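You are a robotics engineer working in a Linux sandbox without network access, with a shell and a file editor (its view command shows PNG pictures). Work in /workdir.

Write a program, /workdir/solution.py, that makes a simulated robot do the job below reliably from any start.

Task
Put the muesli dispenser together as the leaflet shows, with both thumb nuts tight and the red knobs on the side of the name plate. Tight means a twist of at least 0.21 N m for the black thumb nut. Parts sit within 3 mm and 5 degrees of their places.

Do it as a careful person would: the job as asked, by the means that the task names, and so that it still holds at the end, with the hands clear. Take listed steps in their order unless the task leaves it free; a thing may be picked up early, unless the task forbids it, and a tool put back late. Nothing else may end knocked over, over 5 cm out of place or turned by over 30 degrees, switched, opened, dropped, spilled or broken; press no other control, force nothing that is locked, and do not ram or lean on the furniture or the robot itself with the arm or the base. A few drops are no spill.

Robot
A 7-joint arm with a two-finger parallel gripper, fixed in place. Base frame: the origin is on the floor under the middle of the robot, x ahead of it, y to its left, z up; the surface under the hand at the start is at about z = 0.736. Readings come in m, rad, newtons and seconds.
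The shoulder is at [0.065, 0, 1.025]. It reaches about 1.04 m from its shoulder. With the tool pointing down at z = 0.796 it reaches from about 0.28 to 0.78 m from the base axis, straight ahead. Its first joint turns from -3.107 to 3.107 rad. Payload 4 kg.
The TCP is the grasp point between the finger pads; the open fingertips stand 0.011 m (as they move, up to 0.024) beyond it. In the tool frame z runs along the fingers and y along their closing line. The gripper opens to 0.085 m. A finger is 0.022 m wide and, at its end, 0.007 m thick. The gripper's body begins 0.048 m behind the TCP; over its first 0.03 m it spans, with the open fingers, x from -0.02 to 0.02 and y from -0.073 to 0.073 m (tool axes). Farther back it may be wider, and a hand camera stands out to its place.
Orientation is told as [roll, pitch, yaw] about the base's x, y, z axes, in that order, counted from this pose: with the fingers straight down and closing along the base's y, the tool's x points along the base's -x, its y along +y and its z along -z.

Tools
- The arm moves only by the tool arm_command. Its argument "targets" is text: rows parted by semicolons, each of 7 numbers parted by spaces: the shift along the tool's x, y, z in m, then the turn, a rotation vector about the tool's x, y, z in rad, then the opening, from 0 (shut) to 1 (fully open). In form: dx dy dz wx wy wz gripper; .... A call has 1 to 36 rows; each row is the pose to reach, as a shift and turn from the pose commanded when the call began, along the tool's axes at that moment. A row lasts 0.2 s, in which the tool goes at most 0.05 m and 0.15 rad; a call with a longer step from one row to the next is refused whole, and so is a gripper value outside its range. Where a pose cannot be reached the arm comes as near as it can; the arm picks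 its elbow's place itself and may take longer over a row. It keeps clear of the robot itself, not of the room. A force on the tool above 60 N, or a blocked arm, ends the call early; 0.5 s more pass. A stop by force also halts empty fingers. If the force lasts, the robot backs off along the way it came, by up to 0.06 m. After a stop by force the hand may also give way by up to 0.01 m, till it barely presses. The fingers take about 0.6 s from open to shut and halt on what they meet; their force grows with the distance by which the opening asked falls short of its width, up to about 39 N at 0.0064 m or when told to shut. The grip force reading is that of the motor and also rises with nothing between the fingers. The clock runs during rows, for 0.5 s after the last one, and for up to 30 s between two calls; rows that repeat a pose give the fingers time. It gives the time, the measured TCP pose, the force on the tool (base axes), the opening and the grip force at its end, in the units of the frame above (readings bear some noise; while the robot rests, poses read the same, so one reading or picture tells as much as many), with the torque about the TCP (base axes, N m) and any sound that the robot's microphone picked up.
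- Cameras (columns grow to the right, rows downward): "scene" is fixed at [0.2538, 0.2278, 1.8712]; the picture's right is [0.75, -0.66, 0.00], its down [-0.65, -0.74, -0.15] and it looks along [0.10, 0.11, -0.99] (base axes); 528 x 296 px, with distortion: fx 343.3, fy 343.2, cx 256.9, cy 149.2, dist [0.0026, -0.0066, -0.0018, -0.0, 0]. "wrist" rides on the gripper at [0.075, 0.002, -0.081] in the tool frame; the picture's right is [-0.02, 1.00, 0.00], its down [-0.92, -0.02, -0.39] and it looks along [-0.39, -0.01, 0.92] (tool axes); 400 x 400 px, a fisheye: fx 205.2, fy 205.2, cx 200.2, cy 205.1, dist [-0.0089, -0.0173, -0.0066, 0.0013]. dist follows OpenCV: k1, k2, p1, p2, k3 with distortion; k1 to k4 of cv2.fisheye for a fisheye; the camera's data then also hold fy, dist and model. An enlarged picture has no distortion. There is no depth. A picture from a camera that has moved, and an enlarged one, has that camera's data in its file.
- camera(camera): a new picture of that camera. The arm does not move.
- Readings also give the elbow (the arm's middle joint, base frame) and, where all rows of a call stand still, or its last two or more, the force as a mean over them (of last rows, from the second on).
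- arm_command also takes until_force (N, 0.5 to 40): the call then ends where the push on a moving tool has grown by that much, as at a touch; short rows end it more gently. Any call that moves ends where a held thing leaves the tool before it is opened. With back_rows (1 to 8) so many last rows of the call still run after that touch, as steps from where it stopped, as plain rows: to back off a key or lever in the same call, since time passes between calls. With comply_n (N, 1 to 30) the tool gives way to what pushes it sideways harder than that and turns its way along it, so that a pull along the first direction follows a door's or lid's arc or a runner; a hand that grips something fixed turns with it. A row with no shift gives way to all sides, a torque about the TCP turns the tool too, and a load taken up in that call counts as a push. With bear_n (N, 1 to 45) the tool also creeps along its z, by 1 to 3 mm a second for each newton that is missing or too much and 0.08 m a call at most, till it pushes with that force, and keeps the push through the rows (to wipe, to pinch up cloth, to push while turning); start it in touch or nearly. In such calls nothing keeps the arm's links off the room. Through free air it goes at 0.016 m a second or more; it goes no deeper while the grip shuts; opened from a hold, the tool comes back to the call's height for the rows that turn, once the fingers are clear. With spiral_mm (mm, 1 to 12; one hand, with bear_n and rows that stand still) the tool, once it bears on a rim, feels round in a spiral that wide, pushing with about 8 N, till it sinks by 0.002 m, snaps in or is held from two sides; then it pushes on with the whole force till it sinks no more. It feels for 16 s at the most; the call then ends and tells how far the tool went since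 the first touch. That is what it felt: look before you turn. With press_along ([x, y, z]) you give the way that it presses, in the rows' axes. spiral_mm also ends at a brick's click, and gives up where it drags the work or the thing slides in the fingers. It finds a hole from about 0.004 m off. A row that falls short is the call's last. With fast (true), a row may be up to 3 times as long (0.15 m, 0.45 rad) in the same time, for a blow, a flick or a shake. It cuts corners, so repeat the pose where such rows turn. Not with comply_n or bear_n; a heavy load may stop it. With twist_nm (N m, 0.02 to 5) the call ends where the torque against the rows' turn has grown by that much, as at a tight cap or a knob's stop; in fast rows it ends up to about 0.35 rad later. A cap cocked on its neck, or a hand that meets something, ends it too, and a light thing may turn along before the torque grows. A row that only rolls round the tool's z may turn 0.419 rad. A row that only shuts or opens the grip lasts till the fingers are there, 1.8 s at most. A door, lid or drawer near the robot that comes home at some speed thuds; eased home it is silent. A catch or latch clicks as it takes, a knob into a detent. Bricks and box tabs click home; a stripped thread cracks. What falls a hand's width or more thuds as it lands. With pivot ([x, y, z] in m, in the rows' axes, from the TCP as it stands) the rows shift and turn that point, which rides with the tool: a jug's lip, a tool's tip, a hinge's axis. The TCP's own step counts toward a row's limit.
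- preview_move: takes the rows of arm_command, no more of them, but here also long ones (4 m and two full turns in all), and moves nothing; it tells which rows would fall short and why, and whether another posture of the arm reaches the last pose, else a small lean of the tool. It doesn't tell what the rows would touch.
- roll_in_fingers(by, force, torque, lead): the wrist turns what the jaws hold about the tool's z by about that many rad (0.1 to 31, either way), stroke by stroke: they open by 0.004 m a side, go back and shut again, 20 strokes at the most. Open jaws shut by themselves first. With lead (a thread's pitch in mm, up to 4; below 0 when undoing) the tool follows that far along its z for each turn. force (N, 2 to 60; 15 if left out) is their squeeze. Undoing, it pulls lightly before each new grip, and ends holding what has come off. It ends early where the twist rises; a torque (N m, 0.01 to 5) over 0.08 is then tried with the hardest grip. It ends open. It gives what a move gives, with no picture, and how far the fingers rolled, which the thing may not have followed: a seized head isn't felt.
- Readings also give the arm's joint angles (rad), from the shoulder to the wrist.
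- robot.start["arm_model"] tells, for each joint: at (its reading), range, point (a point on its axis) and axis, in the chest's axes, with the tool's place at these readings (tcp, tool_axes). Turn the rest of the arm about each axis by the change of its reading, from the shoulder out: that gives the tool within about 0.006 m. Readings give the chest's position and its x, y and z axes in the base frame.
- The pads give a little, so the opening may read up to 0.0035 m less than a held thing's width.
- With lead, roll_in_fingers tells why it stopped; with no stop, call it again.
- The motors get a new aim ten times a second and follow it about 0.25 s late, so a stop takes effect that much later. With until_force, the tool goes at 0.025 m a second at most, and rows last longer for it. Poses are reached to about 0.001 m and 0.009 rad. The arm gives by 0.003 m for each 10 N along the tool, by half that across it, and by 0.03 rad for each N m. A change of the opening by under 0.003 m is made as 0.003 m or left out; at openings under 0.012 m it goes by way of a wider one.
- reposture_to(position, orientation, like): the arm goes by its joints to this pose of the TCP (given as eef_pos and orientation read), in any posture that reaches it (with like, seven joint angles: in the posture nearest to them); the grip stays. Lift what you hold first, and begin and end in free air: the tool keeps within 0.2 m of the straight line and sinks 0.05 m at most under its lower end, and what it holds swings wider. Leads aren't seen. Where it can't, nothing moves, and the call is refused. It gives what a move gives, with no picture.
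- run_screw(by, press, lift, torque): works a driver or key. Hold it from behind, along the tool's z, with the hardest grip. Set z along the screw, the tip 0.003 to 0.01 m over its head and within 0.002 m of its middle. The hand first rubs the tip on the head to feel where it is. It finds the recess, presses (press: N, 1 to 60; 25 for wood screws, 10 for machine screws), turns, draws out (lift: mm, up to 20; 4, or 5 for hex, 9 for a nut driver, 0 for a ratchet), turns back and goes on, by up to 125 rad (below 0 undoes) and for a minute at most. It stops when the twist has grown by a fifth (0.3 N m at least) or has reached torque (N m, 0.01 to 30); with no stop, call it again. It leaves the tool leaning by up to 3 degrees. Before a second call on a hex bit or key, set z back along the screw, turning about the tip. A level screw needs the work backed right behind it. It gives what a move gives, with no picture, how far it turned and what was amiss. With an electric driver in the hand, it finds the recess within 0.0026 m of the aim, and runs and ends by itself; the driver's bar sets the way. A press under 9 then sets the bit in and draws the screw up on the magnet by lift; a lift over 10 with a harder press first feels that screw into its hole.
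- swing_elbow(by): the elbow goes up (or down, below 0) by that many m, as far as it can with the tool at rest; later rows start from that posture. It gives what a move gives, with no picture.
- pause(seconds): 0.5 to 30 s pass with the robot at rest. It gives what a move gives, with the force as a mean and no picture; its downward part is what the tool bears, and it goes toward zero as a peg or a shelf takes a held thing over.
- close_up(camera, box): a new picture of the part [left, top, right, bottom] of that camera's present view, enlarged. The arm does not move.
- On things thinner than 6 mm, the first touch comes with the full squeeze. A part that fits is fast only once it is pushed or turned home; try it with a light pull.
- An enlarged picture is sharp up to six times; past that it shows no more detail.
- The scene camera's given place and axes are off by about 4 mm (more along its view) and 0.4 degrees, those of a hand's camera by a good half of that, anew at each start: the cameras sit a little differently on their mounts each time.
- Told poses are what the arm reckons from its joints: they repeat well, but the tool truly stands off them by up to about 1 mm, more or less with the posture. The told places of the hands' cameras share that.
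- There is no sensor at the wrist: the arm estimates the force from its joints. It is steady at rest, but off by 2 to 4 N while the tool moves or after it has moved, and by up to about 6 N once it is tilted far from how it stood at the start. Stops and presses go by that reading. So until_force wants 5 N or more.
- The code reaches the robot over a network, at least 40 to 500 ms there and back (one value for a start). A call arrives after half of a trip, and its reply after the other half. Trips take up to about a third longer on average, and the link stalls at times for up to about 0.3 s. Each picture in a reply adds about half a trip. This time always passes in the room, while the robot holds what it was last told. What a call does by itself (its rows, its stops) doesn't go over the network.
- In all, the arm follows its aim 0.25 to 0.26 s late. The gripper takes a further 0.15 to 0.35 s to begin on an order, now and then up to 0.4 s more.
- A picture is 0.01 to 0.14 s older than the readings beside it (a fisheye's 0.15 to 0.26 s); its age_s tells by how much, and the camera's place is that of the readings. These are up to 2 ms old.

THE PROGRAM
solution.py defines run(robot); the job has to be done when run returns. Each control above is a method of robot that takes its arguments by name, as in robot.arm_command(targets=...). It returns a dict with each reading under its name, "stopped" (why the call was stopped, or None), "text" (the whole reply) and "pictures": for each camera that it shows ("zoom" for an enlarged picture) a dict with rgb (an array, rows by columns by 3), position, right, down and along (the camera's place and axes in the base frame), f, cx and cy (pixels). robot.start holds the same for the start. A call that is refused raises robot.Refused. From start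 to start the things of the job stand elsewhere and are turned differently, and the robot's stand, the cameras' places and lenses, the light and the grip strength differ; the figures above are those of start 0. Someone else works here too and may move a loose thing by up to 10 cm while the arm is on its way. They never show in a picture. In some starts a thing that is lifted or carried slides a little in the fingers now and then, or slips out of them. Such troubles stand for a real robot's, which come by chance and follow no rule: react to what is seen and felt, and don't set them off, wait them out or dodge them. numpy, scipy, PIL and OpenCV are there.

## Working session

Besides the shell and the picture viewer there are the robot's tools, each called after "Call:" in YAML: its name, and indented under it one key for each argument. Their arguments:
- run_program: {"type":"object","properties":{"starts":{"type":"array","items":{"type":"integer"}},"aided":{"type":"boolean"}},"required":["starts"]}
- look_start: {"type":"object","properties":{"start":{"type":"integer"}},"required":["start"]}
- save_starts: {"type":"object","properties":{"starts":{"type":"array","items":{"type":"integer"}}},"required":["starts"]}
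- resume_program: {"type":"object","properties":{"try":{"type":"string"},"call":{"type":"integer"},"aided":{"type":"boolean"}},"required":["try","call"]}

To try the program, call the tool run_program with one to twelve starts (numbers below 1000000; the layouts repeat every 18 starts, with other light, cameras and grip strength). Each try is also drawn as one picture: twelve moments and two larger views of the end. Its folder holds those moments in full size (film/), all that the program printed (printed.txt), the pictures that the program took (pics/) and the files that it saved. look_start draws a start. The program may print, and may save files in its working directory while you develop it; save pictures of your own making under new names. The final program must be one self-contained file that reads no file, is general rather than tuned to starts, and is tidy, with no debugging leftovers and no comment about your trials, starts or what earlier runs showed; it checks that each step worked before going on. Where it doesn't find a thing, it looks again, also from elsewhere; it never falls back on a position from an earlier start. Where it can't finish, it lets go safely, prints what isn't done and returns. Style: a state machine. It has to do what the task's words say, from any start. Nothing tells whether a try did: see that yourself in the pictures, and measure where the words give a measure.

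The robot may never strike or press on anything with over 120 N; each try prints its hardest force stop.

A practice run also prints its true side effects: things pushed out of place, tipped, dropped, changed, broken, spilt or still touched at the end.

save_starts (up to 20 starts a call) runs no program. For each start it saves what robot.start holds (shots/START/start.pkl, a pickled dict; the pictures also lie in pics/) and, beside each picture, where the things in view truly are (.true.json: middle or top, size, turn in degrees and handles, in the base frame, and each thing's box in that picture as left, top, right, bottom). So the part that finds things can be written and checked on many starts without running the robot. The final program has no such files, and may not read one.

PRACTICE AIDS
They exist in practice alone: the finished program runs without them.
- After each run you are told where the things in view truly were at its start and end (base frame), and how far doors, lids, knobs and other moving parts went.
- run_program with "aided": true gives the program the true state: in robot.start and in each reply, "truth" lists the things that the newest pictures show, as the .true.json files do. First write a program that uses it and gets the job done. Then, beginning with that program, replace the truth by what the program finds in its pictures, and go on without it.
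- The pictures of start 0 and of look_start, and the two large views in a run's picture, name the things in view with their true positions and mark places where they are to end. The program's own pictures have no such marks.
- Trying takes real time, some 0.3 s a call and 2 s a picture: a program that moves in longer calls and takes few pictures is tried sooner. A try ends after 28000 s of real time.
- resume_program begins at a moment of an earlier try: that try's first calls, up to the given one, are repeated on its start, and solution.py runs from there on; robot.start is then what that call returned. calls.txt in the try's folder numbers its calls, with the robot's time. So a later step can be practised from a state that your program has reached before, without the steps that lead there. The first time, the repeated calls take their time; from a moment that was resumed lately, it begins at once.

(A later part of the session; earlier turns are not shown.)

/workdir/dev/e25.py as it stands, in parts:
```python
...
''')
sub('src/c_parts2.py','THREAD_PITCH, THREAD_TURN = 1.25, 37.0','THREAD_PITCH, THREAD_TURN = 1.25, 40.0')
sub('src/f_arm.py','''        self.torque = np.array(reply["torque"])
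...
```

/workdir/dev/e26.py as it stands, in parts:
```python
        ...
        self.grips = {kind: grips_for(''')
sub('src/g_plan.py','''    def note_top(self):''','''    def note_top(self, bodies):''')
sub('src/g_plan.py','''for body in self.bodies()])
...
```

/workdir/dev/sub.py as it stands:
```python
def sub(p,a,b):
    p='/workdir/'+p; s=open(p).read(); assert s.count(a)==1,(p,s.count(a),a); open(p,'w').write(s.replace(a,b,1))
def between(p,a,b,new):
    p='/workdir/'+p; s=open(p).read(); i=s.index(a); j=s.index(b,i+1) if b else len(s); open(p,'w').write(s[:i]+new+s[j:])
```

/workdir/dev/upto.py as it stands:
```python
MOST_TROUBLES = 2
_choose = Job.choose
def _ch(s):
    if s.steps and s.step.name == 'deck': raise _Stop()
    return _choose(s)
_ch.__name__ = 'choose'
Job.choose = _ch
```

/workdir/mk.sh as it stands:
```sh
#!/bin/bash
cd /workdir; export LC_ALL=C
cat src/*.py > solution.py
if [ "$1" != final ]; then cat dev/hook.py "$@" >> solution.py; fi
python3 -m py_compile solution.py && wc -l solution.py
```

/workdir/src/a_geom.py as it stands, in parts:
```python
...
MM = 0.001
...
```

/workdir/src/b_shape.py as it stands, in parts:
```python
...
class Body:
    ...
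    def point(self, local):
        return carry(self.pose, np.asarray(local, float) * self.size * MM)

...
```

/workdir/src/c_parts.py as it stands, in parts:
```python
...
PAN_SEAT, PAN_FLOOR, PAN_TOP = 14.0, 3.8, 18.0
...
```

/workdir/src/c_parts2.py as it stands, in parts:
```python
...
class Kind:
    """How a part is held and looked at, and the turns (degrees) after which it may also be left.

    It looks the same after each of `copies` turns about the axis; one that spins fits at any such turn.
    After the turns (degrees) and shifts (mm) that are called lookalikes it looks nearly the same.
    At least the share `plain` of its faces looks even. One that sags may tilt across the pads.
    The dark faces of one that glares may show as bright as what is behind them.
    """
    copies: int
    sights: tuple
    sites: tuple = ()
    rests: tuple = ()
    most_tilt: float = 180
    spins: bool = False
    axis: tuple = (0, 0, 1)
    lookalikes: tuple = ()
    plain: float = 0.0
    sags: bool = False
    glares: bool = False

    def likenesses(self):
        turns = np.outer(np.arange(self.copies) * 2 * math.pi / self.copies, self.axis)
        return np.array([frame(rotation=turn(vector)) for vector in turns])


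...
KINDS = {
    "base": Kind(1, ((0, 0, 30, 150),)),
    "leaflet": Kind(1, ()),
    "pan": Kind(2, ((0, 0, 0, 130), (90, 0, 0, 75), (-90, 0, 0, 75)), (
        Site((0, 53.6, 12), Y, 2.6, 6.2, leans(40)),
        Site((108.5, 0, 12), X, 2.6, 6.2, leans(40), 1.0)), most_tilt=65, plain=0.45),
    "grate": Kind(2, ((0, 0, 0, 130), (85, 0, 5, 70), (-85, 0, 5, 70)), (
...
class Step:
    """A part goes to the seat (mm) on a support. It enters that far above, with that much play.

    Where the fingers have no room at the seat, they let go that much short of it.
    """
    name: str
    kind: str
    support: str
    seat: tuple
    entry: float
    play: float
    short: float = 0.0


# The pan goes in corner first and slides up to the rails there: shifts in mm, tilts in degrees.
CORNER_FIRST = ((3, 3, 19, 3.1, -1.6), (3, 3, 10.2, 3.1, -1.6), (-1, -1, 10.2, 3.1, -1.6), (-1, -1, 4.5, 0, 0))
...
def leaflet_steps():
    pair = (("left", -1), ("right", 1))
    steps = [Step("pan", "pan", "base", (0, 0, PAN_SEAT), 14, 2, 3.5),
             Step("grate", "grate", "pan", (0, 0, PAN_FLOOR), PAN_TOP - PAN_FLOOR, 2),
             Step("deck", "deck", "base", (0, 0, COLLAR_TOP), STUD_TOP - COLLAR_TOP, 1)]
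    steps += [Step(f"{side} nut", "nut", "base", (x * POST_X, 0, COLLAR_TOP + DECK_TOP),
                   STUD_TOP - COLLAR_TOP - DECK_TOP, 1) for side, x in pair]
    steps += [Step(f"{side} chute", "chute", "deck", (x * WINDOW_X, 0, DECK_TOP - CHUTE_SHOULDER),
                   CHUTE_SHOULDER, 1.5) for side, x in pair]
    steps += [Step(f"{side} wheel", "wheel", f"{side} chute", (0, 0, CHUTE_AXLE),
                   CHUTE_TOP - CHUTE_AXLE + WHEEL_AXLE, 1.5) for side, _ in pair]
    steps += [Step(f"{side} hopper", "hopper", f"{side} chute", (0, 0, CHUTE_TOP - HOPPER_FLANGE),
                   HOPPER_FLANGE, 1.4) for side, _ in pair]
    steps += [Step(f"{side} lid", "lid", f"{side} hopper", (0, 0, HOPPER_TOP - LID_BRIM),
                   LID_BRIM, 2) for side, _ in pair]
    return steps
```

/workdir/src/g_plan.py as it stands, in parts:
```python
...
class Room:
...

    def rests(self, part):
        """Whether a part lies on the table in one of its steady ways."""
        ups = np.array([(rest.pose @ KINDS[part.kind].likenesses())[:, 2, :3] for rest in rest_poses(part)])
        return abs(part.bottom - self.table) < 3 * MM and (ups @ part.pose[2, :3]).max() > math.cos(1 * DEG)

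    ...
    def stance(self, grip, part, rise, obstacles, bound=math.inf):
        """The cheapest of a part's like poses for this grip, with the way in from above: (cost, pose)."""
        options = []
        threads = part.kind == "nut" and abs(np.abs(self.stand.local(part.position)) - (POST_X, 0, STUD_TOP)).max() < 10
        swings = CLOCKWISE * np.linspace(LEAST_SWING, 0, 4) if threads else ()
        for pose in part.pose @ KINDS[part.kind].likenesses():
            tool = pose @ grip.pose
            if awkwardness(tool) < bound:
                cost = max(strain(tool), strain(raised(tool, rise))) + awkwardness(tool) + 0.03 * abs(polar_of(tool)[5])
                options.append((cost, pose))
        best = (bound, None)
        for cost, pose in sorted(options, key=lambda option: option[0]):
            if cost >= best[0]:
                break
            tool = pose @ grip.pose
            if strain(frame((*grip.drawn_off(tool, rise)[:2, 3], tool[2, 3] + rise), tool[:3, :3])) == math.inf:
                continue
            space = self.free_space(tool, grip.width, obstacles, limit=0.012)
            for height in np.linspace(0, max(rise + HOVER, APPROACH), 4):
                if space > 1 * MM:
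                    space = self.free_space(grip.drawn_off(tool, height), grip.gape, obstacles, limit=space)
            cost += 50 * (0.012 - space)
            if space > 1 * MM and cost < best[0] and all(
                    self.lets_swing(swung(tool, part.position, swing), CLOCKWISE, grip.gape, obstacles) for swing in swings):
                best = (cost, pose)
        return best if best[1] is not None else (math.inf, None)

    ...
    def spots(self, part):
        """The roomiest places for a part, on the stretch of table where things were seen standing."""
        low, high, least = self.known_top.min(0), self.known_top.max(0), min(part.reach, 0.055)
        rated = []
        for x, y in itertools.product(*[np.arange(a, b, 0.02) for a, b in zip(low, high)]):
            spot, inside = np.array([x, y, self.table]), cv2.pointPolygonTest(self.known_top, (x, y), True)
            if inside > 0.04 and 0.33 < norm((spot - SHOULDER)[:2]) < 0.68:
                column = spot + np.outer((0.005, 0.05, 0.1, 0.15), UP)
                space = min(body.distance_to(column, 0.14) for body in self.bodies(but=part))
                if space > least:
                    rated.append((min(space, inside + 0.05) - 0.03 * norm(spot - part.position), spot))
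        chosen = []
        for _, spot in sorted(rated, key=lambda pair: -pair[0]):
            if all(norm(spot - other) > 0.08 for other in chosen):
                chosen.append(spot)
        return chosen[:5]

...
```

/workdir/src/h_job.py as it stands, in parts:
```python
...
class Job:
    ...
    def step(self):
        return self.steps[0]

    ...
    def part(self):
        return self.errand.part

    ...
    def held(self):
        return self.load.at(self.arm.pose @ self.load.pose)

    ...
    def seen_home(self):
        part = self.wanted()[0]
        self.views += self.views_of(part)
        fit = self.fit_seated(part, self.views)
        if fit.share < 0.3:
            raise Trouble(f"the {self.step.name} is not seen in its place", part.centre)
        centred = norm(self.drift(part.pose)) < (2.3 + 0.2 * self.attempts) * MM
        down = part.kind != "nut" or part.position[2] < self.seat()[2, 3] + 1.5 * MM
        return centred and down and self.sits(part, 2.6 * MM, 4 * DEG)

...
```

```bash
cd /workdir && grep -n "glossy" src/*.py; sed -n 1,70p src/c_parts.py; cat dev/hook.py; cat lg.sh st.sh
```

```text
src/b_shape.py:46:    def __init__(self, spacing, blur=0.75, glossy=False, openings=((0, 0),)):
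src/b_shape.py:47:        self.spacing, self.blur, self.glossy, self.openings = spacing, blur, glossy, openings
src/c_parts.py:36:    shape = Shape(7, blur=2.0, glossy=True)
src/d_vision.py:116:        if shape.glossy:
src/d_vision.py:148:            # A glossy thing is full of glints; the last strong edge before the plain ground is its rim.
src/d_vision.py:234:    margin *= 2 if other.body.shape.glossy else 1
src/h_job.py:686:        """A glossy part shows too little from one side."""
src/h_job.py:687:        return self.accept if self.seen_home() and not self.part.shape.glossy else self.inspect

# ------------------------------------------------ the kit, in mm at full size

PLATE_TOP, POST_X, COLLAR_TOP, STUD_TOP = 13.3, 135.0, 130.7, 148.7
PLATE_HALF, RAIL_TOP = (155.0, 75.0), 21.0
PAN_SEAT, PAN_FLOOR, PAN_TOP = 14.0, 3.8, 18.0
TAB_X, TAB_TOP = 88.0, 32.0
DECK_TOP, WINDOW_X = 10.0, 58.0
NUT_TOP, NUT_FLATS = 16.0, 27.0
CHUTE_SHOULDER, CHUTE_AXLE, CHUTE_TOP = 28.0, 54.0, 90.0
WHEEL_AXLE = 18.3
HOPPER_FLANGE, HOPPER_TOP = 10.0, 136.0
LID_BRIM, LID_TOP = 8.0, 36.0
ALONG_Y = frame(rotation=turn([-math.pi / 2, 0, 0]))
SIDES = (-1, 1)


def base_shape():
    """The name plate is on the side of -y."""
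    shape = Shape(5)
    shape.block(*np.outer(PLATE_HALF, SIDES), (0, PLATE_TOP), rounding=1)
    shape.block((-70, 70), (-75.5, -62), (1, PLATE_TOP + 0.3), RED)
    for side in SIDES:
        shape.block((-79.7, 79.7), (side * 56.5, side * 59.6), (PLATE_TOP, RAIL_TOP), DARK)
        shape.block((side * 111.5, side * 114.6), (-39.8, 39.8), (PLATE_TOP, RAIL_TOP), DARK)
        post = frame((side * POST_X, 0, 0))
        shape.drum(9, (PLATE_TOP, COLLAR_TOP - 4), place=post)
        shape.drum(15, (COLLAR_TOP - 4, COLLAR_TOP), place=post, spacing=2)
        shape.drum(4, (COLLAR_TOP, STUD_TOP - 2), place=post, spacing=1.5)
        shape.drum(4, (STUD_TOP - 2, STUD_TOP), place=post, top_radius=3, spacing=2)
    return shape


def pan_shape():
    """The very rim mirrors the ground, so the pan is drawn a little smaller than it is."""
    shape = Shape(7, blur=2.0, glossy=True)
    for z, k in itertools.product((1.5, PAN_TOP - 1.5), (4, 12)):
        rim = np.roll(level(oblong(107.7, 52.7, 4.2), z), k, 0)
        shape.edge(rim[:8], radius=1.5, spacing=3)
        shape.edge(rim[7:9], radius=1.5)
    section = [(109.2, 1.5), (108.7, 0.4), (107.7, 0), (107, 0), (107, 17.6), (107.7, 18), (108.7, 17.6), (109.2, 16.5)]
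    rings = np.array([level(oblong(half, half - 55, half - 103.5), z) for half, z in section])
    shape.solid(np.vstack([level(oblong(108, 53, 4), z) for z in (0, PAN_FLOOR)]), DARK)
    for k in range(4):
        for run in (np.arange(4 * k, 4 * k + 4), np.arange(4 * k - 1, 4 * k + 1)):
            shape.solid(rings[:, run].reshape(-1, 3), DARK)
    return shape


def grate_shape():
    shape = Shape(3, blur=1.2)
    shape.solid(np.vstack([level(oblong(103.5, 48.5, 11), z) for z in (9.5, 11.5)]), PLAIN)
    shape.edge(level(oblong(102, 47.3, 11), 10.5), closed=True, radius=1.5, always=True)
    for side in SIDES:
        shape.block((side * (TAB_X - 1.5), side * (TAB_X + 1.5)), (-16, 16), (11, TAB_TOP - 0.6), rounding=0.7)
        for foot in SIDES:
            shape.drum(2.8, (0, 9), place=frame((side * 94.3, foot * 43.2, 0)), spacing=4)
        # The bars stand off centre, so each half is drawn for one of the two ways round.
        for x in np.arange(-93, 97, 9):
            shape.edge([(side * x, 0, 11), (side * x, side * 42, 11)], radius=1.0, always=True, spacing=42)
    return shape


def deck_shape():
    shape = Shape(4)
    height = (0.2, DECK_TOP - 0.3)
    shape.block((-34.2, 34.2), (-37.8, 37.8), height, RED)
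    for side in SIDES:
        shape.block((side * 81.8, side * 99.7), (-37.8, 37.8), height, RED)
        shape.block((side * 99.7, side * 152.9), (-17.9, 17.9), height, RED)

# ================= development hooks (not part of the final program)
import pickle, time, traceback
np.set_printoptions(suppress=True, precision=1, linewidth=200)
_log = open('log.txt', 'w')
_S = dict(calls=0, truth={}, n=0, job=None, state='', rec=[], pics={}, known={}, inhand=None)
MOST_CALLS = 1500
MOST_TROUBLES = 14
class _Stop(BaseException): pass
def L(*a): print(*a, file=_log); _log.flush()
def _watch(truth):
    job = _S['job']
    for t in truth:
        k = t['name'].split()[-1]; c = np.array(t['centre']); _S['truth'].setdefault(k, []).append((_S['calls'], t))
        known = _S['known'].setdefault(k, [])
        if job and job.load and job.load.kind == k and norm(job.held().centre - c) < 0.25 and all(norm(c - o) > 0.004 for o in known): continue
        if all(norm(c - o) > 0.004 for o in known):
            if job and job.grips and _S['state'] not in ('release', 'check', 'set_down', 'inspect'): L('## NEWPLACE', k, c * 1e3, 'yaw', t['yaw'], 'tilt', t['tilt'], 'call', _S['calls'])
            known.append(c)
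class _R:
    def __init__(s, r): s.r = r; s.Refused = r.Refused; s.start = r.start
    def __getattr__(s, k):
        f = getattr(s.r, k)
        def g(**kw):
            _S['calls'] += 1
            if _S['calls'] > MOST_CALLS: raise _Stop()
            try: r = f(**kw)
            except s.r.Refused as e:
                L('   REFUSED', k, e); raise
            _watch(r.get('truth') or [])
            if 'eef_pos' in r:
                opts = {a: b for a, b in kw.items() if a not in ('targets', 'like', 'position', 'orientation')}
                extra = {a: b for a, b in r.items() if not a.startswith('stopped') and a not in ('time', 'eef_pos', 'orientation', 'wrist_force', 'mean force', 'torque', 'gripper_width', 'gripper_force', 'joint angles', 'elbow', 'stopped', 'text', 'pictures', 'truth', "joints allow a turn about the tool's z of", 'chest position', 'chest axes')}
                q = r['joint angles']
                L('   c%d t%.0f %s' % (_S['calls'], r['time'], k[:4]), *opts.values(), np.array(r['eef_pos']) * 1e3, 'F', np.array(r['wrist_force']).round(), 'Tz %.2f' % r['torque'][2], 'w%.1f g%.0f' % (r['gripper_width'] * 1e3, r['gripper_force']), 'q3567', np.array([q[2], q[4], q[5], q[6]]), 'STOP ' + str(r['stopped'])[8:90] if r['stopped'] else '', 'EXTRA ' + str(extra)[:200] if extra else '')
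            return r
        return g
def _overlay(v, b, others):
    im = np.ascontiguousarray(v.image[:, :, ::-1].astype('u1'))
    ol = Outline(v, b, others)
    if len(ol):
        ol.match(0.001); P, g, t, sp, _ = ol.misses(0.0004)
        for u, tt in zip(v.project(P)[0], t): cv2.circle(im, tuple(int(x) for x in u * 8), 6, (0, 200, 0) if tt > 0.12 else (255, 0, 255), -1, cv2.LINE_AA, 3)
    return im
def _true(b):
    c = [(n, t) for n, t in _S['truth'].get(b.kind, [])[-12:] if n >= _S['calls'] - 3]
    if not c: return ''
    mid = b.point(SHAPES[b.kind].centre)
    t = min(c[::-1], key=lambda e: norm(mid - e[1]['centre']) > 0.02)[1]
    return 'true %s tilt %s/%.1f yaw %.1f' % (((mid - t['centre']) * 1e3).round(1), t['tilt'], lean_of(b.pose) / DEG, wrap(yaw_of(b.pose) / DEG - t['yaw'], 360 / KINDS[b.kind].copies))
_view_init = View.__init__
def _vi(s, picture, lens, hand):
    _view_init(s, picture, lens, hand); s.call = _S['calls']
    if lens.name != 'above':
        _S['pics'][s.call] = dict({k: v for k, v in picture.items() if k != 'rgb'}, png=cv2.imencode('.png', picture['rgb'])[1], tool=hand.pose, width=_S['job'].arm.opening, cam=lens.name, truth=[t for v in _S['truth'].values() for n, t in v[-6:] if n >= _S['calls'] - 3])
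View.__init__ = _vi
_fit_init = Fit.__init__
def _fi(s, body, views, others, *a, **k):
    _fit_init(s, body, views, others, *a, **k); s._views, s._others, s._from, s._free = list(views), others, body.pose, tuple(a[1])
Fit.__init__ = _fi
def _show(tag, s):
    d = inverse(s._from) @ s.body.pose
    L('  %s%d %s %.2f/%d moved' % (tag, _S['n'], s.body.kind, s.share, s.count), d[:3, 3] * 1e3, turn_vector(d[:3, :3]) / DEG, _true(s.body), {LOOSE: 'LOOSE'}.get(s._free, ''))
    if s._views: cv2.imwrite('f%03d.jpg' % _S['n'], np.hstack([_overlay(v, s.body, s._others) for v in s._views[-3:]]), [1, 88])
    _S['n'] += 1
def _wrap(name):
    f = getattr(Job, name)
    def g(s, *a):
        fit = f(s, *a); _show(name, fit); return fit
    setattr(Job, name, g)
for _n in ('fit_stand', 'fit_part', 'fit_load', 'fit_seated'): _wrap(_n)
_find = Job.find
def _fd(s, kind, chart):
    t0 = time.process_time(); found = _find(s, kind, chart)
    for fit in found:
        L('  found', kind, fit.body.centre * 1e3, 'lean %.0f share %.2f cpu %.0f' % (lean_of(fit.body.pose) / DEG, fit.share, time.process_time() - t0))
        if s.attempts: _show('find', fit)
    return found
Job.find = _fd
_measure = Job.measure
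def _me(s):
    g = s.gripped; h = _measure(s); off = inverse(s.aim()) @ s.held().pose
    L('  OFF', off[:3, 3] * 1e3, turn_vector(off[:3, :3]) / DEG, 'SLID' if s.gripped is not g else ''); return h
Job.measure = _me
def _b(b): return b and (b.kind, b.pose, b.size)
def _enter(s, state):
    state = state.__get__(s)
    _S['job'] = s; _S['state'] = state.__name__; r = s.room
    L('== %s [%s] call %d cpu %.0f' % (state.__name__, s.steps[0].name if s.steps else '', _S['calls'], time.process_time()))
    _S['rec'].append(dict(state=state.__name__, call=_S['calls'], left=len(s.steps), table=r.table, stand=_b(r.stand), leaflet=_b(r.leaflet), loose=[_b(b) for b in r.loose], load=_b(s.load), gripped=s.gripped, pinch=s.errand and s.grip.pinch, built=dict(s.built), drawn=dict(s.drawn), error=s.arm.lenses['wrist'].error, mount=s.arm.mount, focus=s.focus, ground=s.arm.lenses["wrist"].ground, top=r.known_top))
    if state.__name__ == 'approach': L('  grip', s.part.kind, 'cost %.2f w %.1f' % (s.grip.cost, s.grip.width * 1e3), 'polar %s' % (polar_of(s.part.pose @ s.grip.pose) / (DEG, MM, MM, DEG, DEG, DEG)).round(), 'ASIDE' if s.errand.spot is not None else '')
    name = s.steps and s.step.name
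    if state.__name__ == 'accept':
        off = inverse(s.seat()) @ s.wanted()[0].pose; L('  ACCEPT', name, off[:3, 3] * 1e3, 'askew %.1f' % (misfit(s.step.kind, s.wanted()[0].pose, s.seat())[1] / DEG), 'drift %.1f' % (norm(s.drift(s.wanted()[0].pose)) / MM))
    try: return state()
    except Exception as e:
        L('!! TROUBLE', state.__name__, name, e); _S['troubles'] = _S.get('troubles', 0) + 1
        if _S['troubles'] >= MOST_TROUBLES: s.attempts = 99
        raise
def _state(name):
    f = getattr(Job, name)
    setattr(Job, name, functools.wraps(f)(lambda s: _enter(s, f)))
for _n in 'unfold survey find_base find_leaflet calibrate look_about review find_parts choose plan approach grasp lift set_down bring align insert retry start_thread tighten release check inspect accept recover finish'.split(): _state(_n)
_run = run
def run(robot):
    t0 = time.time(); _watch(robot.start.get('truth') or [])
    try: _run(_R(robot))
    except (Exception, _Stop): L(traceback.format_exc()); print(traceback.format_exc()[-300:])
    L('END real %.0f' % (time.time() - t0))
    pickle.dump(dict(rec=_S['rec'], pics=_S['pics'], truth=_S['truth']), open('rec.pkl', 'wb'))
#!/bin/bash
# usage: lg.sh run nth before after : the nth TROUBLE
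f=/workdir/runs/$1/log.txt; n=$(grep -n TROUBLE $f | sed -n ${2}p | cut -d: -f1)
sed -n $((n-${3:-12})),$((n+${4:-0}))p $f | sed -e 's/  */ /g' -e 's/\[ /[/g' -e 's/ \]/]/g' -e 's/out of reach, approached as far as the arm can/OOR/' | cut -c1-230
#!/bin/bash
# usage: st.sh run "step name" from count [grep filter] : log lines of a step
f=/workdir/runs/$1/log.txt; n=$(grep -n "^== .*\[$2\]" $f | head -1 | cut -d: -f1)
tail -n +$n $f | grep -E "${5:-.}" | sed -n ${3:-1},$((${3:-1}+${4:-40}))p | sed -e 's/  */ /g' -e 's/\[ /[/g' -e 's/ \]/]/g' -e 's/ q3567 \[[^]]*\]//' -e 's/: the force on the tool.*//' -e 's/ cpu [0-9]*//' | cut -c1-170
```

```bash
cd /workdir && cat > dev/e28.py <<'EOF'
from sub import *
P='src/c_parts2.py'
sub(P,'''    The dark faces of one that glares may show as bright as what is behind them.
''','''    The dark faces of one that glares may show as bright as what is behind them.
    One that tumbles would fall toward the side on which it is held.
''')
sub(P,'''    glares: bool = False
''','''    glares: bool = False
    tumbles: bool = False
''')
sub(P,"most_tilt=65, plain=0.45),","most_tilt=65, plain=0.45, tumbles=True),")
sub(P,'''    Where the fingers have no room at the seat, they let go that much short of it.
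''','''    Where the fingers have no room at the seat, they let go that much short of it.
    A part that ends farther aside than the slack is seated anew. One that lies low is hard to see from where it is let go.
''')
sub(P,'''    short: float = 0.0
''','''    short: float = 0.0
    slack: float = 2.3
    lies_low: bool = False
''')
sub(P,"14, 2, 3.5),","14, 2, short=3.5, lies_low=True),")
sub(P,"PAN_TOP - PAN_FLOOR, 2),","PAN_TOP - PAN_FLOOR, 2, slack=1.3, lies_low=True),")
P='src/g_plan.py'
sub(P,'''    def rests(self, part):
''','''    def inside(self, point):
        """How far a point lies within the stretch of table that is known."""
        return cv2.pointPolygonTest(self.known_top, tuple(point[:2]), True)

    def rests(self, part):
''')
sub(P,'''                options.append((cost, pose))
''','''                if KINDS[part.kind].tumbles:
                    cost += 4 * max(0.12 - self.inside(tool[:3, 3]), 0)
                options.append((cost, pose))
''')
sub(P,"cv2.pointPolygonTest(self.known_top, (x, y), True)\n            if","self.inside((x, y))\n            if")
P='src/h_job.py'
sub(P,"< (2.3 + 0.2 * self.attempts) * MM","< (self.step.slack + 0.2 * self.attempts) * MM")
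sub(P,'''        """A glossy part shows too little from one side."""
        return self.accept if self.seen_home() and not self.part.shape.glossy else self.inspect''','''        return self.accept if self.seen_home() and not self.step.lies_low else self.inspect''')
EOF
(cd dev && python3 e28.py) && ./mk.sh dev/upto.py
```

```text
2462 solution.py
```

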